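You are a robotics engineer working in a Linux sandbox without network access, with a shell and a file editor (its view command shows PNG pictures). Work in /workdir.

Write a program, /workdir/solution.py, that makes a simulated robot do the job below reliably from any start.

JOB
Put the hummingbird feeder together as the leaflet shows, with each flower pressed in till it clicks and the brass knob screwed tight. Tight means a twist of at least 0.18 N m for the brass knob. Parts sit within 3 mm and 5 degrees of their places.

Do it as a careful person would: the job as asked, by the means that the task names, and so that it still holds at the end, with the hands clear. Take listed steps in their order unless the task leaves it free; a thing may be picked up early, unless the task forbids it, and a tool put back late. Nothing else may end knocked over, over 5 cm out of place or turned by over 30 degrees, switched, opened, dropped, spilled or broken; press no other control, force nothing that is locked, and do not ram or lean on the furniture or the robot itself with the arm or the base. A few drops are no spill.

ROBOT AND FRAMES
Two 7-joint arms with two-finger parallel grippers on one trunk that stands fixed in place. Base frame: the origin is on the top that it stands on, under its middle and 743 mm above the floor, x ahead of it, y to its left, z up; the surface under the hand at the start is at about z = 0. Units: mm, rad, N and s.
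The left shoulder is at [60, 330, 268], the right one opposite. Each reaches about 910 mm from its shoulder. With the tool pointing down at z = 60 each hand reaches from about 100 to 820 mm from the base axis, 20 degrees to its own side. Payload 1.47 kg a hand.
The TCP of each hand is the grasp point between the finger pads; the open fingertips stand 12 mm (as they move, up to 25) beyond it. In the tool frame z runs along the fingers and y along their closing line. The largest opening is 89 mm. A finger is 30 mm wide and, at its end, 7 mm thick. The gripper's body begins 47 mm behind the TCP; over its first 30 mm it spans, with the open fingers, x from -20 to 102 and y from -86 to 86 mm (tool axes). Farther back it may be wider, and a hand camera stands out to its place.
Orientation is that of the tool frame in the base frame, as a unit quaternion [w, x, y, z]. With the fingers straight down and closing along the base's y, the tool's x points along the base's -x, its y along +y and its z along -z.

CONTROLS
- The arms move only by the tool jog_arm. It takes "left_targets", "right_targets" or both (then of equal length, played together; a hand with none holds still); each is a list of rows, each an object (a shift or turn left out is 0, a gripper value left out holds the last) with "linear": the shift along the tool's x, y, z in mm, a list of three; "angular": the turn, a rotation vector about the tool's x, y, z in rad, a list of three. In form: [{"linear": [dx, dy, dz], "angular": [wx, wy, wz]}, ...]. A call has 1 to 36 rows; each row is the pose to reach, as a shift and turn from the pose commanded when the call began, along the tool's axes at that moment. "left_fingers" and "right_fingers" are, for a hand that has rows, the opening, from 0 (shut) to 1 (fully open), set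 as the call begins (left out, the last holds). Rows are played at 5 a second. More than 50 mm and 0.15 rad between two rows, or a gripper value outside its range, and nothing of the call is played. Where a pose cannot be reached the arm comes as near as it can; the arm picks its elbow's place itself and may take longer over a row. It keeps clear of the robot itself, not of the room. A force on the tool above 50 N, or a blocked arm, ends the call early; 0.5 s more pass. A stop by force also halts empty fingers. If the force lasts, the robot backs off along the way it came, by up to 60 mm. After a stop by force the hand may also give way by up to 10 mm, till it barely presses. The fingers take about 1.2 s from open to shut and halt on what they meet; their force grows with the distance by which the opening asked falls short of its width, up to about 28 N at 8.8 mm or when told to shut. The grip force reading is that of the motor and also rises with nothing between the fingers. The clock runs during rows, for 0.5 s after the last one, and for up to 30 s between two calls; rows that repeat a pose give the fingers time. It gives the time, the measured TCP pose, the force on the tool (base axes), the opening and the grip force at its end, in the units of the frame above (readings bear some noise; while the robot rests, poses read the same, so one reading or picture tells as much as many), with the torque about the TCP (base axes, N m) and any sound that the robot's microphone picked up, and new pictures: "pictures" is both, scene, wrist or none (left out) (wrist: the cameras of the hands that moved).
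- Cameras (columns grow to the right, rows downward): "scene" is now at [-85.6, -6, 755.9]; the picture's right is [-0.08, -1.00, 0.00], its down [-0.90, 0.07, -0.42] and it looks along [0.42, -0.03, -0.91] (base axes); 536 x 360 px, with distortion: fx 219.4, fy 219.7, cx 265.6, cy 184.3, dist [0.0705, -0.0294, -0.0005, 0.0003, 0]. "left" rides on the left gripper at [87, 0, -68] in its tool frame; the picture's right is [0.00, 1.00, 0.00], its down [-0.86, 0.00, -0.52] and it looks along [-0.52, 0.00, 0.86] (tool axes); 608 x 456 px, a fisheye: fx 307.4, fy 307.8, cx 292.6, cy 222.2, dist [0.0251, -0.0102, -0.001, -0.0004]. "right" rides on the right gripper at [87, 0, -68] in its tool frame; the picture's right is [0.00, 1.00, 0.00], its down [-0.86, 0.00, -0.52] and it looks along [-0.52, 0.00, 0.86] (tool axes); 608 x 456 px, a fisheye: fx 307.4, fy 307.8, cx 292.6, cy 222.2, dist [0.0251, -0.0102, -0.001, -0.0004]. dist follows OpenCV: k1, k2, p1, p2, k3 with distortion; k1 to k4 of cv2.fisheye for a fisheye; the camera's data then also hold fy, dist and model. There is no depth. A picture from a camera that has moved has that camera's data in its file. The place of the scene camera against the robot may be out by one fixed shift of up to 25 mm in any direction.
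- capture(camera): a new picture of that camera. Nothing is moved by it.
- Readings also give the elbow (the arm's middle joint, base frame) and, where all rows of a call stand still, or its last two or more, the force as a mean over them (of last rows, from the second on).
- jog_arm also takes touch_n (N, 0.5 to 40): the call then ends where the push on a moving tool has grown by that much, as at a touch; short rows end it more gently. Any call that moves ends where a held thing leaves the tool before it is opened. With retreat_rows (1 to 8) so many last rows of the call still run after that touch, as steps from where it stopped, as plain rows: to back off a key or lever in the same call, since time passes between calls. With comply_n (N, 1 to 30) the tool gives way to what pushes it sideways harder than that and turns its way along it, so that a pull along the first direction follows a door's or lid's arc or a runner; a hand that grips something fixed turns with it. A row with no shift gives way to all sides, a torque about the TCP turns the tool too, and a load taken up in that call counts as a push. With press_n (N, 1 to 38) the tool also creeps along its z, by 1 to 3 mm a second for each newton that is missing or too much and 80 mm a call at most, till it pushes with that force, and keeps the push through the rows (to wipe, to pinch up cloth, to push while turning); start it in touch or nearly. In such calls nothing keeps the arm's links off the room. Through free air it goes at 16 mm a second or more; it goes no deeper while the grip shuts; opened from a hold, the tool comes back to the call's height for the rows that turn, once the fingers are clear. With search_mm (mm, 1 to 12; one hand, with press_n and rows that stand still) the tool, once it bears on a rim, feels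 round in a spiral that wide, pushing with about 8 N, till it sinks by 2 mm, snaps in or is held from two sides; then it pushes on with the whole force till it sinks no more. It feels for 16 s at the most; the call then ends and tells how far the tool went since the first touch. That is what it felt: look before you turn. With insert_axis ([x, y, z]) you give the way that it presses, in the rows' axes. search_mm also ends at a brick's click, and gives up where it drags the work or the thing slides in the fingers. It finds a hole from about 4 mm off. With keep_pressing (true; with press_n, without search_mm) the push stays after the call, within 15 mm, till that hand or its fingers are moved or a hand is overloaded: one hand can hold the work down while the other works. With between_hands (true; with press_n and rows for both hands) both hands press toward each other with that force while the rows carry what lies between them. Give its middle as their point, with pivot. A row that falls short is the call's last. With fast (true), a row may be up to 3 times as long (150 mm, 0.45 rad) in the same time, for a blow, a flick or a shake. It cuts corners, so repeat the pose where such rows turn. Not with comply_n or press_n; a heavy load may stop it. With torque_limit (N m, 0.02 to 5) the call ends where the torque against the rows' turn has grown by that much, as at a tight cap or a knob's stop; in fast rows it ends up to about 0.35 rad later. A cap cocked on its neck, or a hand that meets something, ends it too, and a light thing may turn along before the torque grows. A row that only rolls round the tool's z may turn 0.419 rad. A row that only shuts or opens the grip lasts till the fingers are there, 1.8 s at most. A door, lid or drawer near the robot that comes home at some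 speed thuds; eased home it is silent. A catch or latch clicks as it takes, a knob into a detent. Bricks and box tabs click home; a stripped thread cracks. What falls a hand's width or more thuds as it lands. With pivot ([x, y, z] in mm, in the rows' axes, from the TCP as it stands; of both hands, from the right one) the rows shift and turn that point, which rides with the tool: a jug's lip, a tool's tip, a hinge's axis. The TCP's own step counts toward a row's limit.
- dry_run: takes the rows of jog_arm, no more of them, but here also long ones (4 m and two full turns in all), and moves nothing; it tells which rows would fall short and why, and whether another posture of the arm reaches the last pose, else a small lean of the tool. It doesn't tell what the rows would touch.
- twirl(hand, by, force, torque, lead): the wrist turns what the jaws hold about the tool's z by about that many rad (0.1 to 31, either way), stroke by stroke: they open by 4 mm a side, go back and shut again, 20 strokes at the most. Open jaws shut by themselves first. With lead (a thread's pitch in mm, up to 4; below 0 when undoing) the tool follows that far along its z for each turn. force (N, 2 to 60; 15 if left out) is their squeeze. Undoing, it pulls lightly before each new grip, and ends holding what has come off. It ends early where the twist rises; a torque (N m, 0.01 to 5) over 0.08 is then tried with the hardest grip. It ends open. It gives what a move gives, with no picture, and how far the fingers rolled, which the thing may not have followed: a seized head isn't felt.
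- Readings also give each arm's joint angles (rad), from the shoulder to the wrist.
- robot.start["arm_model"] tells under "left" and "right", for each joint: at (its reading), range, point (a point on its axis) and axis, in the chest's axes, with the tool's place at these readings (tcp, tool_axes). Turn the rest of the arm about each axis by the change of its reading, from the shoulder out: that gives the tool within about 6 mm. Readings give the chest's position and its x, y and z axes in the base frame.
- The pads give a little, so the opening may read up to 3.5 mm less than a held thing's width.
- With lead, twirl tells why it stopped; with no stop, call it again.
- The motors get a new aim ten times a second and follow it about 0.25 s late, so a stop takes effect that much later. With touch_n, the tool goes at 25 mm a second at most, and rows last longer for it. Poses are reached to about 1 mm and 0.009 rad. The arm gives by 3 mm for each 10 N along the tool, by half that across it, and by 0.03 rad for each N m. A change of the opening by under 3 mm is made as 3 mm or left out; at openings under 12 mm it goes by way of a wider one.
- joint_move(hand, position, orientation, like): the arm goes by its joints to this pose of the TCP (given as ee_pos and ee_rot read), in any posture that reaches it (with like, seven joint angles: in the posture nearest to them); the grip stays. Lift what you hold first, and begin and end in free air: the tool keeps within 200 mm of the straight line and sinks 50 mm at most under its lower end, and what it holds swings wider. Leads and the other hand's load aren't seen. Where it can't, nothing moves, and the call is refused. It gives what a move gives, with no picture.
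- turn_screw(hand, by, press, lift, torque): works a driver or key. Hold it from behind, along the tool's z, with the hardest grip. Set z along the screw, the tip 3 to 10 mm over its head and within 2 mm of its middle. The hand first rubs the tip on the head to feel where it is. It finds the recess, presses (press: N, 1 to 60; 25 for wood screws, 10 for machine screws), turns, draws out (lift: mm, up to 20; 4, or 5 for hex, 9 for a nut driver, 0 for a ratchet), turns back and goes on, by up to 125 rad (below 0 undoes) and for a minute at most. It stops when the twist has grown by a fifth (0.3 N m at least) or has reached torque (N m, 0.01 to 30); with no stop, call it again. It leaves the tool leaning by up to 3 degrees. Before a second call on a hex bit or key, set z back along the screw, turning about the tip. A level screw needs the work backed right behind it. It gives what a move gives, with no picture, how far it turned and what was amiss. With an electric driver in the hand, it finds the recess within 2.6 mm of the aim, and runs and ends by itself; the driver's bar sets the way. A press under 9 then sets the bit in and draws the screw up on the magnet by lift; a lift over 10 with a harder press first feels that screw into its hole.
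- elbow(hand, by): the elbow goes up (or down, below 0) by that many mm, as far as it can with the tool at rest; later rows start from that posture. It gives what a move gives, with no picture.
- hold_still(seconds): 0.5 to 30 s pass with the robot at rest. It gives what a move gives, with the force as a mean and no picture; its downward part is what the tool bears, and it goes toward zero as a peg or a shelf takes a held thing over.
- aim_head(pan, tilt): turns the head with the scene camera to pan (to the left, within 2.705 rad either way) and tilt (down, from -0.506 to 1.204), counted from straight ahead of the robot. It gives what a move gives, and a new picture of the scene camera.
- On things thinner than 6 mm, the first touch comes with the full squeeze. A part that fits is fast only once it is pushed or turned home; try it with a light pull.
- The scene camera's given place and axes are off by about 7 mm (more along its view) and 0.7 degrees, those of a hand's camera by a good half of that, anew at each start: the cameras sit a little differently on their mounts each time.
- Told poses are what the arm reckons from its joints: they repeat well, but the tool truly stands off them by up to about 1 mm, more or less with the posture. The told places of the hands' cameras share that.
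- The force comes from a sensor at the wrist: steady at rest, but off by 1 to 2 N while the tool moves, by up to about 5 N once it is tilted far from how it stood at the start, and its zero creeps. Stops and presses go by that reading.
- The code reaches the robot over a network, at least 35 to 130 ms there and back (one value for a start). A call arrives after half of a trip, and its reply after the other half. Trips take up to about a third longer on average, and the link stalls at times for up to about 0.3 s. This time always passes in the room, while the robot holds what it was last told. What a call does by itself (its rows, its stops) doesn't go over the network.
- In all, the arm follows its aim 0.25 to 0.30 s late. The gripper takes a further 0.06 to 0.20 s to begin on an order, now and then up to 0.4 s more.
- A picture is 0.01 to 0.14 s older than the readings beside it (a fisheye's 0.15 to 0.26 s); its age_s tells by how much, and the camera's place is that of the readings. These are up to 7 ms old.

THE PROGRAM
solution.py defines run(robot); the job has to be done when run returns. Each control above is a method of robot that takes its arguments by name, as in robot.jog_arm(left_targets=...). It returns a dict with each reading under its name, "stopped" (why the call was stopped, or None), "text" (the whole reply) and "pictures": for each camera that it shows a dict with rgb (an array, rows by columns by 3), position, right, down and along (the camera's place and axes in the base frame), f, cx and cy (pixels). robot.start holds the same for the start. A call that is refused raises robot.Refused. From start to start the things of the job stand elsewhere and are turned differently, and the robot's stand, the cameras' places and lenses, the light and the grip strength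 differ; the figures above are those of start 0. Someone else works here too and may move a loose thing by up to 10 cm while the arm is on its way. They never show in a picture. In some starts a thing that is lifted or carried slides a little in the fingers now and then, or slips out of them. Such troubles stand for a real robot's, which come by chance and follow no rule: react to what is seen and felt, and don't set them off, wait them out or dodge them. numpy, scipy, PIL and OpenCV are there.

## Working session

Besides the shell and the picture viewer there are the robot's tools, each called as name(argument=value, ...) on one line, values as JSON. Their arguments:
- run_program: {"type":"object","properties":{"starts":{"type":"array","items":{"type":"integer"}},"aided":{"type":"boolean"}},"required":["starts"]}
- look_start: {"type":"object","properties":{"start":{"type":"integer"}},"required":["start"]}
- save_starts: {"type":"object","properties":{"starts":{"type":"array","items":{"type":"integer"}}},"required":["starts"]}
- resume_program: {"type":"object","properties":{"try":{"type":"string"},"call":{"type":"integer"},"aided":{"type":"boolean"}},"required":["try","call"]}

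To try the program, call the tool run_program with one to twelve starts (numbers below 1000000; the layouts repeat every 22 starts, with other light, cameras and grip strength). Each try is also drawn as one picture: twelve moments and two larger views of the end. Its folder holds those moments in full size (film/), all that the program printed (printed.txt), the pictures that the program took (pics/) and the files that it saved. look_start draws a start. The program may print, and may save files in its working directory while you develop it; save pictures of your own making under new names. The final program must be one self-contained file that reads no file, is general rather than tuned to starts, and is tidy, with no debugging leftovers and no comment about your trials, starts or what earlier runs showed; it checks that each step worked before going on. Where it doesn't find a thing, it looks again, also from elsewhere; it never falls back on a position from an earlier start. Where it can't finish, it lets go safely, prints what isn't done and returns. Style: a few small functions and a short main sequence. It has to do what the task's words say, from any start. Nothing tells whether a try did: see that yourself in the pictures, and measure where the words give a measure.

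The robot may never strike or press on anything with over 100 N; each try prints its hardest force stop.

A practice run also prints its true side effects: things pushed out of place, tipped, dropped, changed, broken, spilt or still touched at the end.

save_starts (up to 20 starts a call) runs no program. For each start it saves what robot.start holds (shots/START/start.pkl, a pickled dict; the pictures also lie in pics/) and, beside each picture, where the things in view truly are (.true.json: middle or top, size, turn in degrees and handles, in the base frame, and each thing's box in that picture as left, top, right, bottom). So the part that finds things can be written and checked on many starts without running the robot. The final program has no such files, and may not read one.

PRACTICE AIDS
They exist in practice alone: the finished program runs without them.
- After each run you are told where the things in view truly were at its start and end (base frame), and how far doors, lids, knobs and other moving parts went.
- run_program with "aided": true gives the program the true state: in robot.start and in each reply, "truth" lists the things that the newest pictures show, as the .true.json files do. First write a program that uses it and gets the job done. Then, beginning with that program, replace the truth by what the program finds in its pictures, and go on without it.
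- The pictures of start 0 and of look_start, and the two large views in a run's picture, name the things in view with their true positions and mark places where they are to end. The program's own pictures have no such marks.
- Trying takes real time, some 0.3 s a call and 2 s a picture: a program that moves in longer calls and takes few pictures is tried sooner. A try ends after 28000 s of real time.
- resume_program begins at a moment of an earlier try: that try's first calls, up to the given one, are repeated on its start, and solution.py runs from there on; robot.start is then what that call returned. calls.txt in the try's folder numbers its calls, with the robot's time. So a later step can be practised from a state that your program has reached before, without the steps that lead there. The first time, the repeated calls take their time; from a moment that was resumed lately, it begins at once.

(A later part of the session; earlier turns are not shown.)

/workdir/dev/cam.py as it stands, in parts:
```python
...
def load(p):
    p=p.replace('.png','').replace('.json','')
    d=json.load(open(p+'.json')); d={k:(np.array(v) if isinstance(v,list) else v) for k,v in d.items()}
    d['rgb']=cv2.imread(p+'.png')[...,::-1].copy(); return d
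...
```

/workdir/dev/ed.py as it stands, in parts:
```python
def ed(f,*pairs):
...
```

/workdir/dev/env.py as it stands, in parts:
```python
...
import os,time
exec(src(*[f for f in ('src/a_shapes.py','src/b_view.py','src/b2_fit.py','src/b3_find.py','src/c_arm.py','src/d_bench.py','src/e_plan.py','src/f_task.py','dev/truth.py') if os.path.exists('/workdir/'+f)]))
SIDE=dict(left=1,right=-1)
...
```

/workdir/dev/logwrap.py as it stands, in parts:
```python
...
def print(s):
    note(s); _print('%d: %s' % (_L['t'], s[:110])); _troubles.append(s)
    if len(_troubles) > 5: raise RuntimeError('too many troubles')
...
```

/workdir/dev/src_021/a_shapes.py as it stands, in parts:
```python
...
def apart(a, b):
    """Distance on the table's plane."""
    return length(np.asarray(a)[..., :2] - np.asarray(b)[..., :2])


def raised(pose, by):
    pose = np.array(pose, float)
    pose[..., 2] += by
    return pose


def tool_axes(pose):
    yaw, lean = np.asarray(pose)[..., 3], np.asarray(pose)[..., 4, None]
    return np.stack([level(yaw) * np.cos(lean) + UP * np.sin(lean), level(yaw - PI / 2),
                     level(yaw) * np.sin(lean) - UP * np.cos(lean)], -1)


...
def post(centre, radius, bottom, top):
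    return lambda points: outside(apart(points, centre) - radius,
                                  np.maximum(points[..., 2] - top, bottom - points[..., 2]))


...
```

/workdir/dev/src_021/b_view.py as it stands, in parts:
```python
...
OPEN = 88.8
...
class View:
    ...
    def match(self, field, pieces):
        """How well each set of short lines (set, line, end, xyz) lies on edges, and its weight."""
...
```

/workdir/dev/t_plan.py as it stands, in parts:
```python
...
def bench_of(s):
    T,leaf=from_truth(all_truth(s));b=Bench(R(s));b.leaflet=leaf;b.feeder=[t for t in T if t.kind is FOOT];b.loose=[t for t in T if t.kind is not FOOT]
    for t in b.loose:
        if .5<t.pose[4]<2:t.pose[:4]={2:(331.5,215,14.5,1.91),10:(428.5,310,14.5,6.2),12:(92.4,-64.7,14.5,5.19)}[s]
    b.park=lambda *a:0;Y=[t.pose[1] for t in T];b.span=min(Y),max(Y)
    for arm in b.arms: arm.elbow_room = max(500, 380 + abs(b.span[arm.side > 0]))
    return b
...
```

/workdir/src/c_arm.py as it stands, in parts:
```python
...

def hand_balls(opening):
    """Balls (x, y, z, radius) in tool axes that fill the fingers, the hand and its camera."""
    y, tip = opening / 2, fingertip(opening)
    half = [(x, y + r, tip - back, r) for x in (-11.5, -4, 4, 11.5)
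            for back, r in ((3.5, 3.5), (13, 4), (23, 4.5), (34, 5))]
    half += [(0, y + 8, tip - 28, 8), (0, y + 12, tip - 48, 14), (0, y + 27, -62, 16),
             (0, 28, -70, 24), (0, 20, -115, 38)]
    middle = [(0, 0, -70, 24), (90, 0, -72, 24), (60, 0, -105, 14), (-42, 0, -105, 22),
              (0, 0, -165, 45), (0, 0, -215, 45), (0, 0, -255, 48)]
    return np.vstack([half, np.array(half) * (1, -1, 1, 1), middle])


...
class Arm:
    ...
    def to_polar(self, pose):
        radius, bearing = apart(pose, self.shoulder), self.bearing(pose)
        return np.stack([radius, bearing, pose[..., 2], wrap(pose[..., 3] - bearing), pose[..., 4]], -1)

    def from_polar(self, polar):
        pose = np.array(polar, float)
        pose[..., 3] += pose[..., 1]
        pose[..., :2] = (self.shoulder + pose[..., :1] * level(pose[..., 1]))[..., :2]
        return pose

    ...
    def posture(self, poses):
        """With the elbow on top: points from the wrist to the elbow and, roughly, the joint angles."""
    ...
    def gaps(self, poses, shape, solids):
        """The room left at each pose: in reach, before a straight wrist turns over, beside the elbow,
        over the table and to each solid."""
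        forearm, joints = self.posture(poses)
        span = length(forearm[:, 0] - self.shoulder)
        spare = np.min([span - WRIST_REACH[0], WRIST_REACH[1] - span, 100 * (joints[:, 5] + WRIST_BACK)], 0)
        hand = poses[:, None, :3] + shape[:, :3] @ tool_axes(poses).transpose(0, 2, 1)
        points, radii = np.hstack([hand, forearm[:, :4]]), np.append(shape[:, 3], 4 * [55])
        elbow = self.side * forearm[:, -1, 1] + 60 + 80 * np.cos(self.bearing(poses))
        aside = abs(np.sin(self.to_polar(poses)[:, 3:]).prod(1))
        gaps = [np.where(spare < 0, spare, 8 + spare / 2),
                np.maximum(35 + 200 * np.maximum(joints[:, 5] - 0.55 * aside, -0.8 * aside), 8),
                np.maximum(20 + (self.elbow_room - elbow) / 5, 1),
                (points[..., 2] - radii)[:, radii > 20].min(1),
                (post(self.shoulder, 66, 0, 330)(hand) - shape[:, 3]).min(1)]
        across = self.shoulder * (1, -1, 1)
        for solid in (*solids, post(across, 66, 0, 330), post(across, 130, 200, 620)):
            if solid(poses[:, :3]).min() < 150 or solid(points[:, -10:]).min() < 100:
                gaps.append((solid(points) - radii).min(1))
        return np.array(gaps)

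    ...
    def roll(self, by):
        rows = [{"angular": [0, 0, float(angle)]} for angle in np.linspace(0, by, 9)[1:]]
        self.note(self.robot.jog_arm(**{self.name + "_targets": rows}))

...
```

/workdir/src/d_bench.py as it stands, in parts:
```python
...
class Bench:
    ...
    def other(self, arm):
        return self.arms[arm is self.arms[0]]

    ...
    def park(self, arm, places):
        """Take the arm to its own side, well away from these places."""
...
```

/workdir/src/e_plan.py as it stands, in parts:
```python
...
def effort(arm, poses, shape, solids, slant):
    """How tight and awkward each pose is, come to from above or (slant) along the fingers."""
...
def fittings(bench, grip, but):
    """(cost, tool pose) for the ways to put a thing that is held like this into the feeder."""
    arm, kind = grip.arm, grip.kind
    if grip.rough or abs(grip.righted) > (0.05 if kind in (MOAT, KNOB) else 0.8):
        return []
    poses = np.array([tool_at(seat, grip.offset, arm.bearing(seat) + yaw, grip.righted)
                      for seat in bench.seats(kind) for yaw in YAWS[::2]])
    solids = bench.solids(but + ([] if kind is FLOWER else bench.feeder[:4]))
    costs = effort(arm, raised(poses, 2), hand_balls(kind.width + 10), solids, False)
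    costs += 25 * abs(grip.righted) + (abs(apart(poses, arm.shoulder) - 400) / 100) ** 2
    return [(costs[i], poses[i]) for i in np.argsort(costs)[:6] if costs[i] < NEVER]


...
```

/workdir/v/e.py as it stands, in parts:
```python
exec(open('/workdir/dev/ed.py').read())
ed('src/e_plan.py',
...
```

resume_program(try="021_start223", call=82)

```text
start 223: the program ran to its end; ended at 154 s after 9 calls; force stops 0; side effects: none; picture: runs/023_start223/film.png
truly, at the start (base frame, mm): feeder foot middle [201.0, -184.0, 84.0], turned 171.0 degrees; ant moat middle [348.0, -195.0, 17.0], turned -138.0 degrees; nectar basin middle [285.0, 26.0, 17.0], turned -85.0 degrees; feeder cover middle [350.0, -392.0, 17.0], turned 84.0 degrees; feeder flower middle [457.0, 132.0, 13.0], turned -3.0 degrees; feeder flower middle [309.0, 320.0, 13.0], turned 117.0 degrees; feeder flower middle [111.0, 187.0, 13.0], turned 100.0 degrees; feeder flower middle [571.0, 173.0, 13.0], turned -175.0 degrees; feeder flower middle [143.0, 52.0, 13.0], turned -60.0 degrees; feeder flower middle [482.0, 21.0, 13.0], turned 110.0 degrees; brass knob middle [150.0, -481.0, 13.0], turned -29.0 degrees; leaflet middle [617.0, -111.0, 133.0], turned -89.0 degrees; flower holder middle [320.0, 215.0, 9.0], turned -90.0 degrees
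truly, at the end (base frame, mm): feeder foot middle [201.0, -184.0, 84.0], turned 171.0 degrees; ant moat middle [201.0, -183.0, 75.0], turned -142.0 degrees; nectar basin middle [285.0, 26.0, 17.0], turned -85.0 degrees; feeder cover middle [350.0, -392.0, 17.0], turned 84.0 degrees; feeder flower middle [457.0, 132.0, 13.0], turned -3.0 degrees; feeder flower middle [309.0, 320.0, 13.0], turned 117.0 degrees; feeder flower middle [111.0, 187.0, 13.0], turned 100.0 degrees; feeder flower middle [571.0, 173.0, 13.0], turned -175.0 degrees; feeder flower middle [143.0, 52.0, 13.0], turned -60.0 degrees; feeder flower middle [482.0, 21.0, 13.0], turned 110.0 degrees; brass knob middle [150.0, -481.0, 13.0], turned -29.0 degrees; leaflet middle [617.0, -111.0, 133.0], turned -89.0 degrees; flower holder middle [320.0, 215.0, 9.0], turned -90.0 degrees
142.8 [201.0, -184.8, 148.1] [-0.1, -0.1, -0.1] [1.171, 0.281, 0.141, 1.932, -0.047, 0.909, 0.033] [104.1, 206.1, 535.0] [280.0, -534.5, 304.7] [-84.9, -199.8, 493.0] []
[-0.733, -0.894, -0.012, 2.613, -0.01, 1.122, 0.01]
144.0 [201.7, -184.6, 192.2] [0.2, 1.2, -1.5] [1.159, 0.227, 0.157, 1.873, -0.044, 1.021, 0.028] [98.9, 220.1, 542.0] [280.0, -534.5, 304.7] [-84.9, -199.8, 493.0] ['the right upper arm leant on something, up to 8 N', 'stopped in row 4 (left hand): the arm was blocked (arm near the other arm); the commanded pose is now the measured one']
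145.6 [201.8, -184.6, 191.9] [-0.3, 1.3, -0.7] [1.159, 0.227, 0.155, 1.873, -0.042, 1.019, 0.026] [98.9, 220.1, 542.0] [280.0, -534.5, 304.7] [-84.9, -199.8, 493.0] []
146.8 [200.5, -184.4, 152.9] [0.0, -0.1, -0.1] [1.157, 0.274, 0.159, 1.925, -0.054, 0.923, 0.04] [104.1, 208.0, 535.9] [280.0, -534.5, 304.7] [-84.9, -199.8, 493.0] []
147.8 [200.9, -184.3, 181.6] [-0.1, -0.3, -0.3] [1.152, 0.239, 0.166, 1.888, -0.047, 0.995, 0.035] [101.0, 217.0, 540.0] [280.0, -534.5, 304.7] [-84.9, -199.8, 493.0] ['left hand out of reach, approached as far as the arm can: row 2 (row 2: the arm would meet the other arm; short by 26.0 mm and 0.0 rad)']
149.4 [201.0, -184.2, 181.2] [0.1, -0.1, -0.3] [1.152, 0.241, 0.164, 1.887, -0.047, 0.997, 0.035] [101.0, 217.0, 540.0] [280.0, -534.5, 304.7] [-84.9, -199.8, 493.0] []
150.6 [200.4, -185.5, 153.1] [0.1, 0.1, -0.2] [1.15, 0.278, 0.166, 1.922, -0.058, 0.925, 0.042] [105.0, 208.0, 536.1] [280.0, -534.5, 304.7] [-84.9, -199.8, 493.0] []
151.7 [200.8, -185.1, 180.8] [-0.1, 0.0, -0.3] [1.145, 0.243, 0.173, 1.887, -0.049, 0.995, 0.037] [102.0, 217.0, 539.9] [280.0, -534.5, 304.7] [-84.9, -199.8, 493.0] ['left hand out of reach, approached as far as the arm can: row 2 (row 2: the arm would meet the other arm; short by 12.0 mm and 0.0 rad)']
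153.2 [200.6, -185.2, 180.5] [-0.1, -0.1, -0.3] [1.145, 0.243, 0.173, 1.885, -0.049, 0.995, 0.037] [102.1, 216.0, 540.0] [280.0, -534.5, 304.7] [-84.9, -199.8, 493.0] []
154.4 [200.7, -184.7, 153.1] [0.1, -0.2, 0.0] [1.141, 0.272, 0.175, 1.932, -0.052, 0.915, 0.038] [105.1, 209.0, 535.9] [280.0, -534.5, 304.7] [-84.9, -199.8, 493.0] []
```

```bash
cd /workdir; export OMP_NUM_THREADS=1; grep -c "leant" runs/01[89]*/dev.txt runs/020*/dev.txt | grep -v ":0"; cat > /tmp/k.py <<'EOF'
import pickle,glob,re,collections
C=collections.Counter();E={}
for f in sorted(glob.glob('runs/019_*/log.pkl')+glob.glob('runs/020_*/log.pkl')):
    l=pickle.load(open(f,'rb'))
    for i,(n,h,o,r) in enumerate(l['calls']):
        if n=='dry_run':continue
        for t in r['text'].splitlines():
            if re.match(r'(left_|right_|chest|clock|head )',t):continue
            k=n[:5]+' '+re.sub(r'(N, )+','',re.sub(r'-?[\d.]+','N',re.sub('left|right','H',t)))[:150];C[k]+=1;E[k]=(f[5:-8],i+1)
for k,c in C.most_common(40):print(c,k,E[k])
EOF
python /tmp/k.py; python - <<'EOF'
import pickle
s=pickle.load(open('/workdir/shots/3/start.pkl','rb'))
for h in ('left','right'):
    m=s['arm_model'][h];print(h,m)
EOF
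```

```text
runs/019_start75/dev.txt:2
4150 jog_a H joints allow a turn about the tool's z of: [N] ('020_start65', 514)
1412 captu taken ('020_start65', 521)
435 jog_a stopped in row N (H hand): the force on the tool changed by as much as was asked; the commanded pose now lies on the row's line, as far along as the t ('020_start65', 483)
322 twirl fingers rolled: N ('020_start65', 511)
322 twirl strokes: N ('020_start65', 511)
142 jog_a heard: snap ('020_start65', 427)
102 jog_a the H tool went since the first touch: [N] ('020_start65', 484)
89 joint stops so far: the hardest at N N ('019_start65', 636)
73 jog_a stopped in row N (H hand): it sank and bears again, or is held from two sides; the commanded pose is now the measured one ('020_start65', 484)
57 jog_a stops so far: the hardest at N N ('019_start65', 631)
24 hold_ stops so far: the hardest at N N ('019_start65', 637)
23 twirl stopped: the twist at the wrist rose to the torque asked for ('020_start65', 511)
14 twirl stops so far: the hardest at N N ('019_start65', 628)
13 jog_a H hand out of reach, approached as far as the arm can: row N (row N: the arm would meet the other arm; short by N mm and N rad) ('020_start119', 367)
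6 joint stopped (H hand): the held thing H the tool; the commanded pose is now the measured one ('020_start58', 478)
3 joint heard: thud ('020_start58', 95)
2 jog_a stopped in row N (H hand): the held thing H the tool; the commanded pose is now the measured one ('020_start115', 415)
1 jog_a stopped in row N (H hand): the force on the tool passed its limit at N N (the readings are from after the stop); the commanded pose is now the measure ('019_start65', 427)
1 jog_a the H upper arm leant on something, up to N N ('019_start75', 413)
1 joint the H upper arm leant on something, up to N N ('019_start75', 415)
left {'at': [0.0754, 0.14992, 0.42534, 1.75964, -0.06597, 1.24372, -2.62428], 'range': [[-3.05433, 3.05433], [-2.02458, 2.05949], [-3.05433, 3.05433], [-0.05236, 3.15905], [-3.05433, 3.05433], [-1.65806, 3.10669], [-3.05433, 3.05433]], 'point': [[60.0, 330.0, 0.0], [60.0, 330.0, 0.0], [103.6, 326.7, 289.8], [149.1, 301.5, 282.6], [455.2, 133.2, 246.6], [455.2, 133.2, 246.6], [521.5, 95.6, 149.7]], 'axis': [[0.0, 0.0, -1.0], [0.0754, 0.9972, 0.0], [-0.1489, 0.0113, -0.9888], [0.4754, 0.8776, -0.0616], [-0.8237, 0.4686, 0.3193], [0.4947, 0.869, 0.0008], [-0.0022, 0.0003, 1.0]], 'slides': [False, False, False, False, False, False, False], 'tcp': [521.8, 95.5, -0.1], 'tool_axes': [[-1.0, 0.0003, -0.0022], [0.0003, 1.0, -0.0003], [0.0022, -0.0003, -1.0]]}
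right {'at': [1.22173, -0.66916, -1.00252, 2.22599, -0.56549, 1.35717, -2.67245], 'range': [[-3.05433, 3.05433], [-2.02458, 2.05949], [-3.05433, 3.05433], [-0.05236, 3.15905], [-3.05433, 3.05433], [-1.65806, 3.10669], [-3.05433, 3.05433]], 'point': [[60.0, -330.0, 0.0], [60.0, -330.0, 0.0], [-2.1, -500.8, 229.9], [47.0, -495.1, 247.4], [376.8, -374.7, 238.3], [376.8, -374.7, 238.3], [444.5, -340.5, 141.2]], 'axis': [[0.0, 0.0, 1.0], [-0.9397, 0.342, 0.0], [-0.2121, -0.5829, 0.7844], [-0.2797, 0.8053, 0.5228], [0.8717, 0.4412, -0.2132], [-0.4517, 0.8922, -0.0008], [-0.0007, -0.0013, -1.0]], 'slides': [False, False, False, False, False, False, False], 'tcp': [444.4, -340.7, -8.6], 'tool_axes': [[-1.0, 0.0005, 0.0007], [0.0005, 1.0, -0.0013], [-0.0007, -0.0013, -1.0]]}
```

View /workdir/runs/023_start223/film.png

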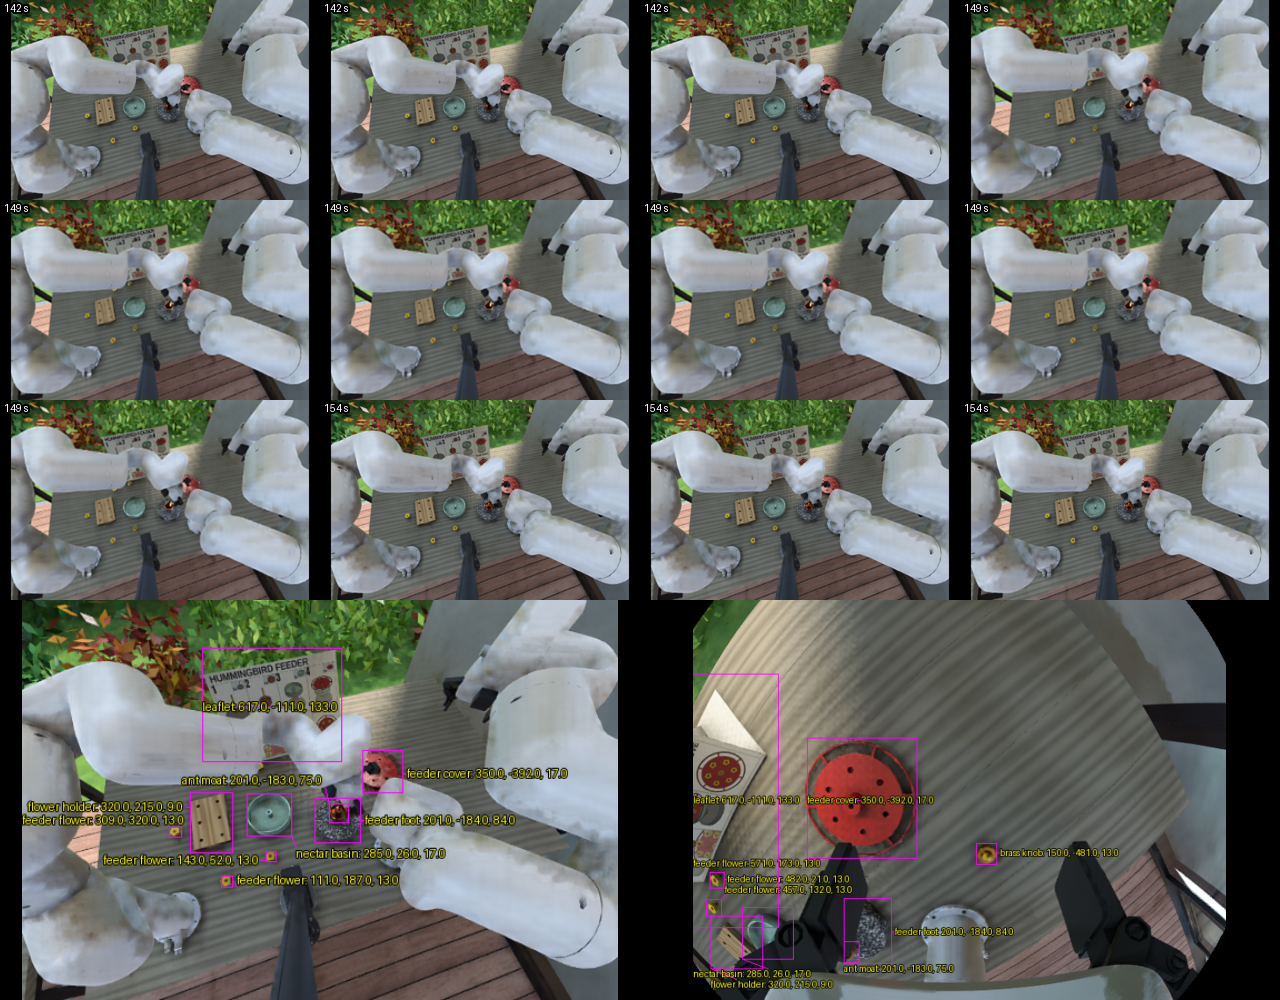

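```bash
cd /workdir; n=$(grep -n "leant" runs/019_start75/dev.txt | head -1 | cut -d: -f1); W=230 dev/lg 19 75 $((n-28)) $((n+8)); python - <<'EOF'
import pickle
l=pickle.load(open('/workdir/runs/019_start75/log.pkl','rb'))
for i in (412,413,415):
    r=l['calls'][i-1][3];print({k:v for k,v in r.items() if k.split('_')[-1] in ('pos','joint angles','elbow')})
EOF
```

```text
 545.9 #384 l jm [272. 216.3 109.4] err 0.6 dq [0. 0.01 0. -0. -0. -0. 0.] w 88.7 
 548.4 #387 l 1 fingers=0.46 [272.4 216.3 109.9] F [0.2 0. -0.1] w 40.5 
 549.9 #388 l jm [280.2 205.2 103.4] err 0.3 dq [0.02 0. -0.02 -0. 0.02 -0. -0.01] w 40.5 
 551.2 #389 l jm [287.4 193.4 97.1] err 0.6 dq [-0.08 0. 0.06 -0. -0.09 -0. 0.04] w 40.5 
 552.2 #391 fit flower [274.57 213.78 21. 0.01 0. 0.32] 0.24 v [46, 47] TRUE [268.0, 223.0, 10.0] tilt 58 yaw -172.0
 552.2 #391 fit flower [271.17 216.68 14.84 5.2 1.01 0.02] 0.67 v [46, 47] TRUE [268.0, 223.0, 10.0] tilt 58 yaw -172.0
 556.8 #392 l 2 [281. 197.5 77.4] F [0.4 0. 0.3] w 40.5 
 560.0 #393 l 13 touch_n=4 [275.9 207.6 29.3] F [0.3 0.3 0.1] w 40.5 
 561.1 #394 l 1 fingers=0.0 [276. 207.6 29.3] F [0.4 0.4 0.5] w 29.3 
 562.5 #395 l 4 [275.3 207.7 97.] F [0.6 0.6 0.2] w 29.3 
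 562.5 #395 TOOK flower off [-6.35 0. 16.57]
 563.8 #396 l jm [278.2 134. 96.8] err 0.2 dq [0.02 0. -0.01 0. 0.02 -0. -0.01] w 29.3 
 564.9 #397 l jm [267.2 80.6 97.4] err 0.8 dq [0.12 -0. -0.09 -0. 0.12 0. -0.07] w 29.3 
 565.9 #398 l jm [232.8 5.6 168.4] err 0.6 dq [0.15 -0. -0.1 -0. 0.12 0. -0.07] w 29.3 
 566.9 #399 l jm [191.9 -48.1 221.2] err 0.5 dq [0.02 0. 0. -0. 0.1 -0. -0.08] w 29.3 
 568.3 #400 l jm [221.3 -133.7 221.1] err 0.4 dq [0.06 0. -0.04 -0. 0.11 0. -0.09] w 29.3 
 570.1 #401 l jm [251.6 -219.8 221.1] err 0.4 dq [-0.06 0. 0.08 -0.01 0.1 0.01 -0.09] w 28.9 
 571.2 #403 fit cover [306.94 -250.96 144. 0.1 0. -0.1] 0.58 v [48] TRUE [306.0, -251.0, 137.0] tilt 0 yaw 133.0
 571.2 #403 SEAT goal [255.97 -255.44 157.87 -1.25 0.76]
 572.8 #404 l 3 [255.8 -254.7 220.6] F [-0.7 -2.1 -1.3] w 28.9 
 573.9 #405 l 3 [255.7 -255.4 179.] F [-0.7 -2. -1.2] w 28.9 
 577.0 #406 l 14 touch_n=3 [255.9 -255.5 160.6] F [-0.6 -2.1 -0.3] w 28.9 STOP13 touch 
 578.3 #407 l 1 fingers=0.44 [255.5 -255.7 160.7] F [-0.8 -2. -0.9] w 38.4 
 579.2 #408 l 2 [255.6 -255.9 186.4] F [-0.5 -2.1 -1.5] w 38.4 
 580.6 #409 l 4 fingers=0.0 [256.1 -255.8 184.4] F [-0.6 -2.2 -1.2] w 0.0 
 582.8 #410 l 8 touch_n=3 [256.6 -256.6 175.2] F [-0.5 -2. -0.5] w 0.0 STOP8 touch 
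 584.5 #411 l 6 press_n=16 [257.3 -259. 172.9] F [-2.3 -0.9 14.7] w 0.0 heard: snap
 585.5 #412 l 2 [256.4 -256.4 187.9] F [-0.5 -2.3 -1.2] w 0.0 
 587.7 #413 l 8 fingers=1.0 [261.4 -254.6 231.4] F [7.7 0.2 -3.8] w 87.2 the right upper arm leant on something, up to 8 N
 587.7 #414 fit cover [307.62 -251.45 144. 0.01 0. 0.31] 0.59 v [49] TRUE [307.0, -252.0, 137.0] tilt 0 yaw 132.0
 587.7 #414 INSTALLED flower
 590.3 #415 l jm [406.3 -9.9 256.3] err 0.5 dq [0.02 0. -0.02 -0. -0.02 0.01 0.01] w 88.7 the right upper arm leant on something, up to 8 N
 591.6 #416 l jm [395.6 221.2 280.4] err 0.2 dq [-0. -0. -0. 0. 0. -0.01 -0.01] w 88.7 
 593.1 #417 l jm [277.3 362.5 304.8] err 0.5 dq [0. -0. -0. 0. 0. -0. 0.] w 88.7 
 594.1 #420 PLAN brass knob [264.56 -680.37 9. 0.02 0. -0.11] right [405.72 -1.04 28.54 0. 0.] off [0. 0. 19.54] -> [259.78 0.31 182.54 0. 0.] 
 595.5 #421 r 1 fingers=0.46 [215.4 -676.2 304.6] F [0.3 0.1 0.4] w 41.6 
 597.4 #422 r jm [244.4 -679.7 180.7] err 0.4 dq [0.01 0. -0.01 0. 0. -0. 0.] w 41.6 
{'left_ee_pos': [256.4, -256.4, 187.9], 'left_joint angles': [1.25, 0.25, 0.0, 2.236, 0.014, -0.099, -0.009], 'left_elbow': [98.9, 212.8, 539.0], 'right_ee_pos': [215.4, -676.3, 304.7], 'right_joint angles': [-1.133, -0.581, -0.016, 2.442, -0.009, 0.979, 0.009], 'right_elbow': [10.0, -224.9, 542.0]}
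{'left_ee_pos': [261.4, -254.6, 231.4], 'left_joint angles': [1.274, 0.161, -0.033, 2.208, 0.028, 0.016, -0.021], 'left_elbow': [90.1, 236.2, 548.7], 'right_ee_pos': [215.5, -676.2, 304.7], 'right_joint angles': [-1.131, -0.581, -0.014, 2.442, -0.009, 0.979, 0.009], 'right_elbow': [10.0, -224.9, 542.0]}
{'left_ee_pos': [406.3, -9.9, 256.3], 'left_joint angles': [0.792, -0.3, -0.017, 2.524, -0.016, 0.314, 0.016], 'left_elbow': [35.1, 355.8, 563.0], 'right_ee_pos': [215.5, -676.2, 304.7], 'right_joint angles': [-1.131, -0.581, -0.014, 2.442, -0.009, 0.979, 0.009], 'right_elbow': [10.0, -224.0, 541.9]}
```

```bash
cd /workdir; export OMP_NUM_THREADS=1; cat > /tmp/e5.py <<'EOF'
exec(open('dev/ed.py').read())
ed('src/c_arm.py','post(across, 130, 200, 620)','post(across, 148, 200, 620)')
ed('src/e_plan.py',
('    costs = effort(arm, raised(poses, 2), hand_balls(kind.width + 10)','    return [(costs[i], poses[i])'),
'''    knuckles = [ball for ball in hand_balls(OPEN) if ball[2] < -50]
    costs = effort(arm, raised(poses, 2), np.vstack([hand_balls(kind.width + 10), knuckles]), solids, False)
    costs += 25 * abs(grip.righted) + (abs(apart(poses, arm.shoulder) - 400) / 100) ** 2
    costs += np.maximum(280 - apart(poses, bench.other(arm).shoulder), 0) / 2
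'''))
EOF
python /tmp/e5.py; (python dev/t_plan.py 0 1 2 3 4 5 6 7 8 9 10 > /tmp/p1.txt 2>&1 &) ; python dev/t_plan.py 11 12 13 14 15 16 17 18 19 20 21 > /tmp/p2.txt 2>&1; sleep 5; cat /tmp/p1.txt /tmp/p2.txt | cut -c1-150 | grep -E "FAIL|RELAY|^[0-9]"; cat dev/drop_sum.py; cat dev/t_foot.py
```

```text
0 3s l0 l0 r6 l29 
1 4s r3 r3 r3 r31 r34 r34 r43 r44 r61 r3 
2 9s l4 l4 r4 l31 r33 r35 r44 r45 
   flower58@331,215 l r288 y-0.9 l0.25 c21/141 [ 6. 16.] -> r492 y0.0 l0.25 RELAY [350. -80.] 
3 5s l2 l2 r4 l30 r37 l46 r35 l46 r46 
   brass knob0@150,-481 r r177 y0.0 l-0.25 c13/-1 [ 4. 22.] -> r394 y0.0 l-0.25 RELAY [350. -65.] l2 
4 8s r2 r2 r16 r31 r33 
   brass knob0@789,-161 r r746 y0.0 l0.25 c13/-1 [-4. 22.] -> r412 y0.0 l0.25 RELAY [350. -35.] r2 
5 4s r2 r2 r11 r32 r33 r33 r43 r44 r59 l19 
6 7s r2 r2 r2 r30 l32 r33 r42 r43 l51 r2 
7 12s r1 r1 r1 r34 r31 r32 r43 r44 r44 r1 
8 7s 
   ant moat0@107,-207 r r132 y0.0 l-0.25 c14/-1 [ 4. 21.] -> r663 y-1.0 l-0.25 RELAY [320. 280.] r2 r2 r2 r30 l33 r33 r45 l45 r45 r8 
9 3s r2 r2 r2 
10 3s l0 l0 r0 l35 l30 l35 l47 l41 
11 11s r4 r4 r4 r32 r35 r35 l43 
   flower180@456,21 l r504 y0.0 l-0.25 c33/-1 [ 4. 26.] -> r465 y0.0 l1.08 RELAY [ 275. -110.] 
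   flower180@179,93 l r267 y0.0 l-0.25 c33/-1 [ 4. 26.] -> r502 y0.0 l1.08 RELAY [ 350. -110.] 
12 7s l7 r2 r12 r30 r32 r32 r44 r50 
   flower58@92,-64 l r409 y0.4 l-0.25 c98/143 [-10.  19.] -> r478 y-0.5 l-0.25 RELAY [350. -35.] 
   brass knob0@574,8 r r616 y0.0 l-0.25 c20/-1 [ 4. 22.] -> r415 y0.0 l-0.25 RELAY [350. -35.] r2 
13 16s r5 r13 r5 r36 r36 r36 l51 r44 r49 r5 
14 8s l5 l5 l5 l32 l36 l36 l45 l47 l50 r5 
15 7s r1 r1 r1 r30 r32 r35 r35 l43 
   flower180@459,100 l r463 y0.0 l-0.25 c33/-1 [ 4. 26.] -> r477 y0.0 l1.08 RELAY [350. -80.] 
16 6s 
17 11s r5 r5 r5 r34 r38 l61 r39 l47 r51 r5 
18 3s r0 r0 r8 r35 r35 r34 r34 l45 
19 4s r1 r1 r1 r44 l32 l44 r41 l45 l64 
20 3s r4 r4 
   flower180@225,171 l r231 y0.0 l-0.25 c33/-1 [ 4. 26.] -> r464 y2.6 l1.08 RELAY [350.  -5.] 
21 4s r3 r3 
   brass knob0@828,90 l r800 y0.0 l0.50 c16/-1 [-8. 23.] -> r492 y0.0 l0.50 RELAY [380. -50.] r3 
import pickle,numpy as np,collections,sys
O=[o for a in sys.argv[1:] for o in pickle.load(open('/tmp/drop%s.pkl'%a,'rb'))]
print(len(O),collections.Counter((o['res'],round(np.degrees(o['pose'][4]))) for o in O),'max t',max(o['t'] for o in O))
for o in sorted(O,key=lambda o:o['feeder']):
    if o['res']=='none':print(o['s'],o['pose'][:2].round(),round(np.degrees(o['pose'][4])),' '.join('%s%.0f'%(k,o[k]) for k,m in(('feeder',220),('leaf',120),('mast',80),('sh',190),('wall',100),('near',35)) if o[k]<m))
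exec(open('/workdir/dev/t_plan.py').read().split("if __name__")[0])
out=[]
for s in map(int,sys.argv[2:]):
    rng=np.random.default_rng(s);b=bench_of(s)
    if not b.feeder or not b.leaflet: continue
    b.loose=[t for t in b.loose if t.kind not in (MOAT,BASIN,COVER)]
    for k in (MOAT,BASIN,COVER): b.feeder.append(Thing(k,np.array([*b.seats(k)[0],0,0,0])))
    F=sorted((t for t in b.loose if t.kind is FLOWER),key=lambda t:apart(t.pose,b.top.pose))
    for f in F:
        b.loose.remove(f)
        for n in range(1):
            for _ in range(100):
                p=b.top.pose[:2]+rng.uniform(88,100)*level(rng.uniform(0,6.28))[:2]
                if p[0]>20 and min(S(np.array([[*p,5.]]))[0] for S in b.solids()+[post(a.shoulder,66,0,300) for a in b.arms])>11:break
            tl=np.radians(rng.choice([58,58,180]))
            t=Thing(FLOWER,np.array([*p,FLOWER.rest_height(tl),rng.uniform(0,6.28)*(tl<3),tl,0]));b.loose.append(t)
            t0=time.time();P=plan_for(b,t) if b.walls(t.pose)>80 else None;b.loose.remove(t)
            q=np.array([[*p,5.]])
            d=dict(s=s,pose=t.pose,res='none' if not P else 'rough' if P[0].rough else 'relay' if P[2] else 'direct',feeder=apart(p,b.top.pose),leaf=b.leaflet.solid(q)[0],mast=min(S(q)[0] for S in MAST),sh=min(apart(p,a.shoulder) for a in b.arms),wall=b.walls(t.pose),near=min(S(q)[0] for x in b.loose for S in x.solids),t=time.time()-t0)
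            out.append(d)
        b.feeder.append(Thing(FLOWER,np.append(b.seats(FLOWER)[0],(0,0,0))))
    pickle.dump(out,open('/tmp/drop%s.pkl'%sys.argv[1],'wb'))  File "/tmp/e5.py", line 9
    '''))
        ^
SyntaxError: unmatched ')'
```

```bash
cd /workdir; export OMP_NUM_THREADS=1; sed -i "s/^'''))$/''')/" /tmp/e5.py; python /tmp/e5.py && { (python dev/t_plan.py 0 1 2 3 4 5 6 7 8 9 10 > /tmp/p1.txt 2>&1 &) ; python dev/t_plan.py 11 12 13 14 15 16 17 18 19 20 21 > /tmp/p2.txt 2>&1; sleep 5; cat /tmp/p1.txt /tmp/p2.txt | cut -c1-130 | grep -v "flower180"; }
```

```text
11 8s r4 r4 r4 r32 r35 r35 l43 
   flower58@275,-110 r r304 y1.3 l0.25 c11/88 [ 6. 16.] -> r229 y-0.2 l-0.76  
   flower58@350,-110 r r363 y1.5 l0.50 c38/116 [ 1. 19.] -> r156 y0.2 l-0.51  r4 
12 5s l7 r2 r12 r30 r32 r32 r44 l53 
   flower58@92,-64 r r259 y-2.5 l0.00 c108/198 [-10.  19.] -> r423 y0.0 l0.00 RELAY [350. -35.] 
   flower58@350,-35 r r423 y0.0 l-0.45 c5/81 [-2. 18.] -> r569 y0.0 l0.56  
   brass knob0@574,8 r r616 y0.0 l-0.25 c20/-1 [ 4. 22.] -> r415 y0.0 l-0.25 RELAY [350. -35.] r2 
13 12s r5 r13 r5 r36 r36 r36 l51 r44 r49 r5 
14 10s l5 l5 l5 l32 l36 l36 l45 l47 l52 
   brass knob0@366,-167 r r346 y0.0 l0.00 c0/5 [ 0. 20.] -> r506 y0.0 l0.00 RELAY [350.  85.] l5 
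15 7s r1 r1 r1 r30 r32 l41 r35 l42 
   flower58@350,-80 r r382 y1.5 l0.25 c13/110 [ 6. 16.] -> r272 y-0.7 l-0.76  r1 
16 7s 
   ant moat0@88,42 r r373 y-0.2 l0.00 c46/50 [ 0. 18.] -> r215 y0.0 l0.00  r3 r3 r33 r34 r35 l44 r48 r67 r3 
17 12s r5 r5 r5 r34 r38 l61 r39 
   flower0@152,133 l r217 y0.1 l-0.25 c2/47 [ 4. 16.] -> r514 y0.0 l-0.25 RELAY [350. -95.] r45 r51 r5 
18 3s r0 r0 r8 r35 r35 r34 r34 l45 
   flower0@112,215 l r125 y0.0 l-0.45 c4/78 [ 8. 16.] -> r633 y2.5 l-0.45  r0 
19 3s r1 r1 r1 r44 l32 l48 r35 r43 l79 
   brass knob0@454,-208 r r412 y-1.1 l0.00 c30/32 [ 0. 20.] -> r282 y0.0 l0.00  
20 3s r4 r4 
   cover0@822,60 l r807 y0.0 l0.50 c4/21 [-8. 16.] -> r618 y0.0 l0.50  r32 l32 r35 l47 r57 
   flower58@350,-5 l r434 y2.6 l-0.25 c17/95 [-6. 16.] -> r610 y0.0 l0.76  l5 
21 3s r3 r3 
   cover0@847,-50 r r832 y-0.3 l0.62 c26/44 [-8. 17.] -> r568 y0.0 l0.62  r31 r34 r34 r44 r53 
   flower0@170,213 l r160 y0.0 l-0.45 c4/89 [ 8. 16.] -> r759 y-2.5 l-0.45  
   brass knob0@828,90 l r800 y0.0 l0.50 c16/-1 [-8. 23.] -> r492 y0.0 l0.50 RELAY [380. -50.] r3 
```

```bash
cd /workdir; export OMP_NUM_THREADS=1; cat > dev/allplans <<'EOF'
#!/bin/bash
# allplans OUT
cd /workdir; export OMP_NUM_THREADS=1
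python dev/t_plan.py 0 1 2 3 4 5 6 7 8 9 10 > /tmp/p1.txt 2>&1 &
python dev/t_plan.py 11 12 13 14 15 16 17 18 19 20 21 > /tmp/p2.txt 2>&1; wait
cat /tmp/p1.txt /tmp/p2.txt | sed -E 's/^([0-9]+) [0-9]+s/\1/' > $1
EOF
chmod +x dev/allplans; cp -r src /tmp/src_new; cp dev/src_021/* src/; dev/allplans /tmp/base.txt; cp /tmp/src_new/* src/; sed -i 's/post(across, 148, 200, 620)/post(across, 130, 200, 620)/' src/c_arm.py; dev/allplans /tmp/n1.txt; diff /tmp/base.txt /tmp/n1.txt | cut -c1-140 | grep '^[<>]'
```

```text
< 0 l0 l0 r6 l29 
<    flower0@101,227 l r110 y0.0 l-0.45 c4/42 [ 8. 16.] -> r481 y0.3 l-0.45  l34 l48 l41 l45 r2 
> 0 r2 r2 r6 l29 
>    flower0@101,227 l r110 y0.0 l-0.45 c4/50 [ 8. 16.] -> r397 y-0.3 l-0.45  l36 l69 l49 l84 r2 
< 2 l4 l4 r4 l31 r33 r35 r44 r45 
<    flower58@331,215 l r288 y-0.9 l0.25 c21/141 [ 6. 16.] -> r492 y0.0 l0.25 RELAY [350. -80.] 
<    flower58@350,-80 l r492 y0.0 l0.62 c6/97 [-1. 18.] -> r574 y1.7 l-0.39  r4 
< 3 l2 l2 r4 l30 r37 l46 r35 l46 r46 
<    brass knob0@150,-481 r r177 y0.0 l-0.25 c13/-1 [ 4. 22.] -> r394 y0.0 l-0.25 RELAY [350. -65.] l2 
> 2 r4 r4 r4 r32 r36 r35 r44 r45 
>    flower58@331,215 l r288 y-0.9 l0.25 c21/148 [ 6. 16.] -> r492 y0.0 l0.25 RELAY [350. -80.] 
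>    flower58@350,-80 l r492 y0.0 l0.25 c2/117 [ 6. 16.] -> r496 y-1.0 l0.25 RELAY [350. -80.] 
>    flower58@350,-80 l r502 y2.1 l0.00 c5/109 [ 0. 11.] -> r484 y-1.5 l0.00 RELAY [395. -20.] 
>    flower58@395,-20 r r446 y0.1 l0.25 c2/85 [ 6. 16.] -> r164 y1.0 l-0.76  r4 
> 3 r4 r4 r4 r32 r40 l78 r38 r53 r48 
>    brass knob0@150,-481 r r177 y0.0 l-0.25 c13/-1 [ 4. 22.] -> r394 y0.0 l-0.25 RELAY [350. -65.] r4 
< 6 r2 r2 r2 r30 l32 r33 r42 r43 l51 r2 
> 6 r2 r2 r2 r30 r33 r33 r42 r43 r57 r2 
<    ant moat0@107,-207 r r132 y0.0 l-0.25 c14/-1 [ 4. 21.] -> r663 y-1.0 l-0.25 RELAY [320. 280.] r2 r2 r2 r30 l33 r33 r45 l45 r45 r8 
>    ant moat0@107,-207 r r132 y0.0 l-0.25 c14/-1 [ 4. 21.] -> r663 y-1.0 l-0.25 RELAY [320. 280.] r2 r2 r2 r30 r33 r33 r45 l45 r45 r8 
<    flower0@108,-220 r r119 y0.0 l-0.45 c4/41 [ 8. 16.] -> r306 y-0.3 l-0.45  l33 r33 l47 l52 r44 r2 
>    flower0@108,-220 r r119 y0.0 l-0.45 c4/41 [ 8. 16.] -> r306 y-0.3 l-0.45  r33 r33 l47 l69 r47 r2 
< y0.0 l-0.45 c4/41 [ 8. 16.] -> r306 y-0.3 l-0.45  r33 r33 l47 l69 r47 r2 
< 10 l0 l0 r0 l36 l30 l35 l47 l41 
<    flower58@428,310 l r378 y-0.0 l-0.45 c19/99 [-2. 18.] -> r463 y0.8 l0.56  r0 
< 14 l5 l5 l5 l32 l36 l36 l45 l47 l50 r5 
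> 14 l5 l5 l5 l32 l36 l36 l45 l47 l52 
>    brass knob0@366,-167 r r346 y0.0 l0.00 c0/5 [ 0. 20.] -> r506 y0.0 l0.00 RELAY [350.  85.] l5 
<    ant moat0@88,42 l r289 y2.5 l0.00 c38/40 [ 0. 18.] -> r512 y0.0 l0.00  l1 r3 r33 l32 l33 l38 l50 r67 r3 
< 17 r5 r5 r5 r34 r38 l61 r39 l47 r51 r5 
>    ant moat0@88,42 r r373 y-0.2 l0.00 c46/50 [ 0. 18.] -> r215 y0.0 l0.00  r3 r3 r33 r34 r35 l44 r48 r67 r3 
> 17 r5 r5 r5 r34 r38 l61 r39 r47 r51 r5 
< 19 r1 r1 r1 r44 l32 l44 r41 l45 l64 
> 19 r1 r1 r1 r44 l32 r48 r41 r47 l70 
```

```bash
cd /workdir; export OMP_NUM_THREADS=1; cat > /tmp/e6.py <<'EOF'
exec(open('dev/ed.py').read())
ed('src/e_plan.py','    costs += np.maximum(280 - apart(poses, bench.other(arm).shoulder), 0) / 2\n','')
ed('src/c_arm.py',
'''        across = self.shoulder * (1, -1, 1)
        for solid in (*solids, post(across, 66, 0, 330), post(across, 130, 200, 620)):
''','''        for solid in (*solids, *(post(self.shoulder * (1, -1, 1), *size) for size in SHOULDER)):
''',
'''

def hand_balls''','''
SHOULDER = ((66, 0, 330), (146, 215, 320), (130, 200, 620))     # (radius, bottom, top)


def hand_balls''',
'post(self.shoulder, 66, 0, 330)','post(self.shoulder, *SHOULDER[0])')
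ed('dev/t_plan.py','b.park=lambda *a:0;','''
    def travel(arm,p,o=None):
        arm.reading={**arm.reading,arm.name+'_ee_pos':p[:3],arm.name+'_ee_rot':np.roll(Rotation.from_matrix(tool_axes(p)).as_quat(),1),arm.name+'_joint angles':arm.posture(arm.from_polar(arm.to_polar(p))[None])[1][0]}
    b.travel=travel
    for arm in b.arms: b.park(arm,[(200,0)])
    ''')
EOF
python /tmp/e6.py; sed -i 's/^MAST = \(.*\)$/MAST = \1/' src/c_arm.py; sed -n 1,14p src/c_arm.py; rm -r /tmp/src_new; cp -r src /tmp/src_new; cp dev/src_021/* src/; dev/allplans /tmp/base.txt; cp /tmp/src_new/* src/; dev/allplans /tmp/n1.txt; diff /tmp/base.txt /tmp/n1.txt | cut -c1-140 | grep '^[<>]'
```

```text
# ---------------------------------------------------------------- the arms

WRIST_REACH = (118, 639)
WRIST_BACK = 1.47       # how far the hand may bend back from the forearm
SWING_RADII = ((0, 900), (0, 610), (0, 520), (0, 680), (0, 730), (0, 780), (270, 560), (0, 400),
               (380, 400), (250, 300))
NEVER = 1000            # cost of what cannot be done
MAST = [box((0, 0, 90), (72, 28, 20)), post((0, 0), 48, 0, 80), post((-10, 0), 38, 0, 800)]

SHOULDER = ((66, 0, 330), (146, 215, 320), (130, 200, 620))     # (radius, bottom, top)


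def hand_balls(opening):
    """Balls (x, y, z, radius) in tool axes that fill the fingers, the hand and its camera."""
<    flower0@101,227 l r110 y0.0 l-0.45 c4/42 [ 8. 16.] -> r481 y0.3 l-0.45  l34 l48 l41 l45 r2 
< 1 r3 r3 r3 r31 r34 r34 r43 r44 r61 r3 
< 2 l4 l4 r4 l31 r33 r35 r44 r45 
<    flower58@331,215 r r615 y0.8 l-0.25 c21/141 [-6. 16.] -> r392 y0.0 l-0.25 RELAY [350. -80.] 
<    flower58@350,-80 r r392 y0.0 l-0.45 c5/96 [-2. 18.] -> r156 y-1.0 l0.56  r4 
< 3 l2 l2 r4 l30 r37 l46 r35 l46 r46 
<    brass knob0@150,-481 r r177 y0.0 l-0.25 c13/-1 [ 4. 22.] -> r394 y0.0 l-0.25 RELAY [350. -65.] l2 
>    flower0@101,227 l r110 y0.0 l-0.45 c4/50 [ 8. 16.] -> r397 y-0.3 l-0.45  l33 l48 l48 l53 r2 
> 1 r3 r3 r3 r31 r34 r34 r43 r47 r62 r3 
> 2 r4 r4 r4 r32 r36 r35 r44 r45 
>    flower58@331,215 r r615 y0.8 l-0.25 c21/148 [-6. 16.] -> r392 y0.0 l-0.25 RELAY [350. -80.] 
>    flower58@350,-80 r r392 y0.0 l-0.45 c5/113 [-2. 18.] -> r165 y-2.3 l0.56  r4 
> 3 r4 r4 r4 r32 r40 l61 r35 r55 r48 
>    brass knob0@150,-481 r r177 y0.0 l-0.25 c13/-1 [ 4. 22.] -> r394 y0.0 l-0.25 RELAY [350. -65.] r4 
<    flower0@345,289 r r681 y1.4 l-0.25 c35/72 [ 4. 16.] -> r594 y0.2 l-0.25  r45 r45 
<    flower0@118,168 r r498 y0.0 l0.62 c5/62 [-8. 16.] -> r595 y0.0 l0.62  
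>    flower0@345,289 r r681 y1.4 l-0.25 c38/75 [ 4. 16.] -> r594 y0.2 l-0.25  r45 r45 
>    flower0@118,168 r r498 y0.0 l0.62 c7/64 [-8. 16.] -> r595 y0.0 l0.62  
<    ant moat0@107,-207 r r132 y0.0 l-0.25 c14/-1 [ 4. 21.] -> r663 y-1.0 l-0.25 RELAY [320. 280.] r2 r2 r2 r30 l33 r33 r45 r45 l46 r8 
>    ant moat0@107,-207 r r132 y0.0 l-0.25 c14/-1 [ 4. 21.] -> r663 y-1.0 l-0.25 RELAY [320. 280.] r2 r2 r2 r30 l33 r33 r45 r45 r47 r8 
< 12 l7 r2 r12 r30 r32 r32 r44 r50 
<    flower58@92,-64 l r409 y0.4 l-0.25 c98/143 [-10.  19.] -> r478 y-0.5 l-0.25 RELAY [350. -35.] 
<    flower58@350,-35 l r474 y-0.5 l-0.45 c10/71 [-2. 18.] -> r608 y0.3 l0.56  
> 12 l7 r2 r12 r30 r32 r32 r44 l53 
>    flower58@92,-64 r r259 y-2.5 l0.00 c108/179 [-10.  19.] -> r423 y0.0 l0.00 RELAY [350. -35.] 
>    flower58@350,-35 r r423 y0.0 l-0.45 c5/81 [-2. 18.] -> r569 y0.0 l0.56  
< 14 l5 l5 l5 l32 l36 l36 l45 l47 l50 l5 
< 15 r1 r1 r1 r30 r32 r35 r35 r43 
> 14 l5 l5 l5 l32 l36 l36 l45 l47 l52 l5 
> 15 r1 r1 r1 r30 r32 l41 r35 r42 
<    flower58@350,-80 r r382 y1.5 l0.25 c13/86 [ 6. 16.] -> r294 y0.2 l-0.76  r1 
>    flower58@350,-80 r r382 y1.5 l0.25 c13/110 [ 6. 16.] -> r272 y-0.7 l-0.76  r1 
<    ant moat0@88,42 l r289 y2.5 l0.00 c38/40 [ 0. 18.] -> r512 y0.0 l0.00  l1 r3 r33 l32 l33 r38 l44 r67 r3 
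>    ant moat0@88,42 l r289 y2.5 l0.00 c38/42 [ 0. 18.] -> r512 y1.5 l0.00  r3 r3 r33 r34 r35 r44 l44 r67 r3 
<    flower0@170,213 r r551 y0.0 l0.62 c12/71 [-8. 16.] -> r616 y0.0 l0.62  
>    flower0@170,213 r r549 y0.0 l0.72 c8/73 [-8. 16.] -> r614 y0.0 l0.72  
```

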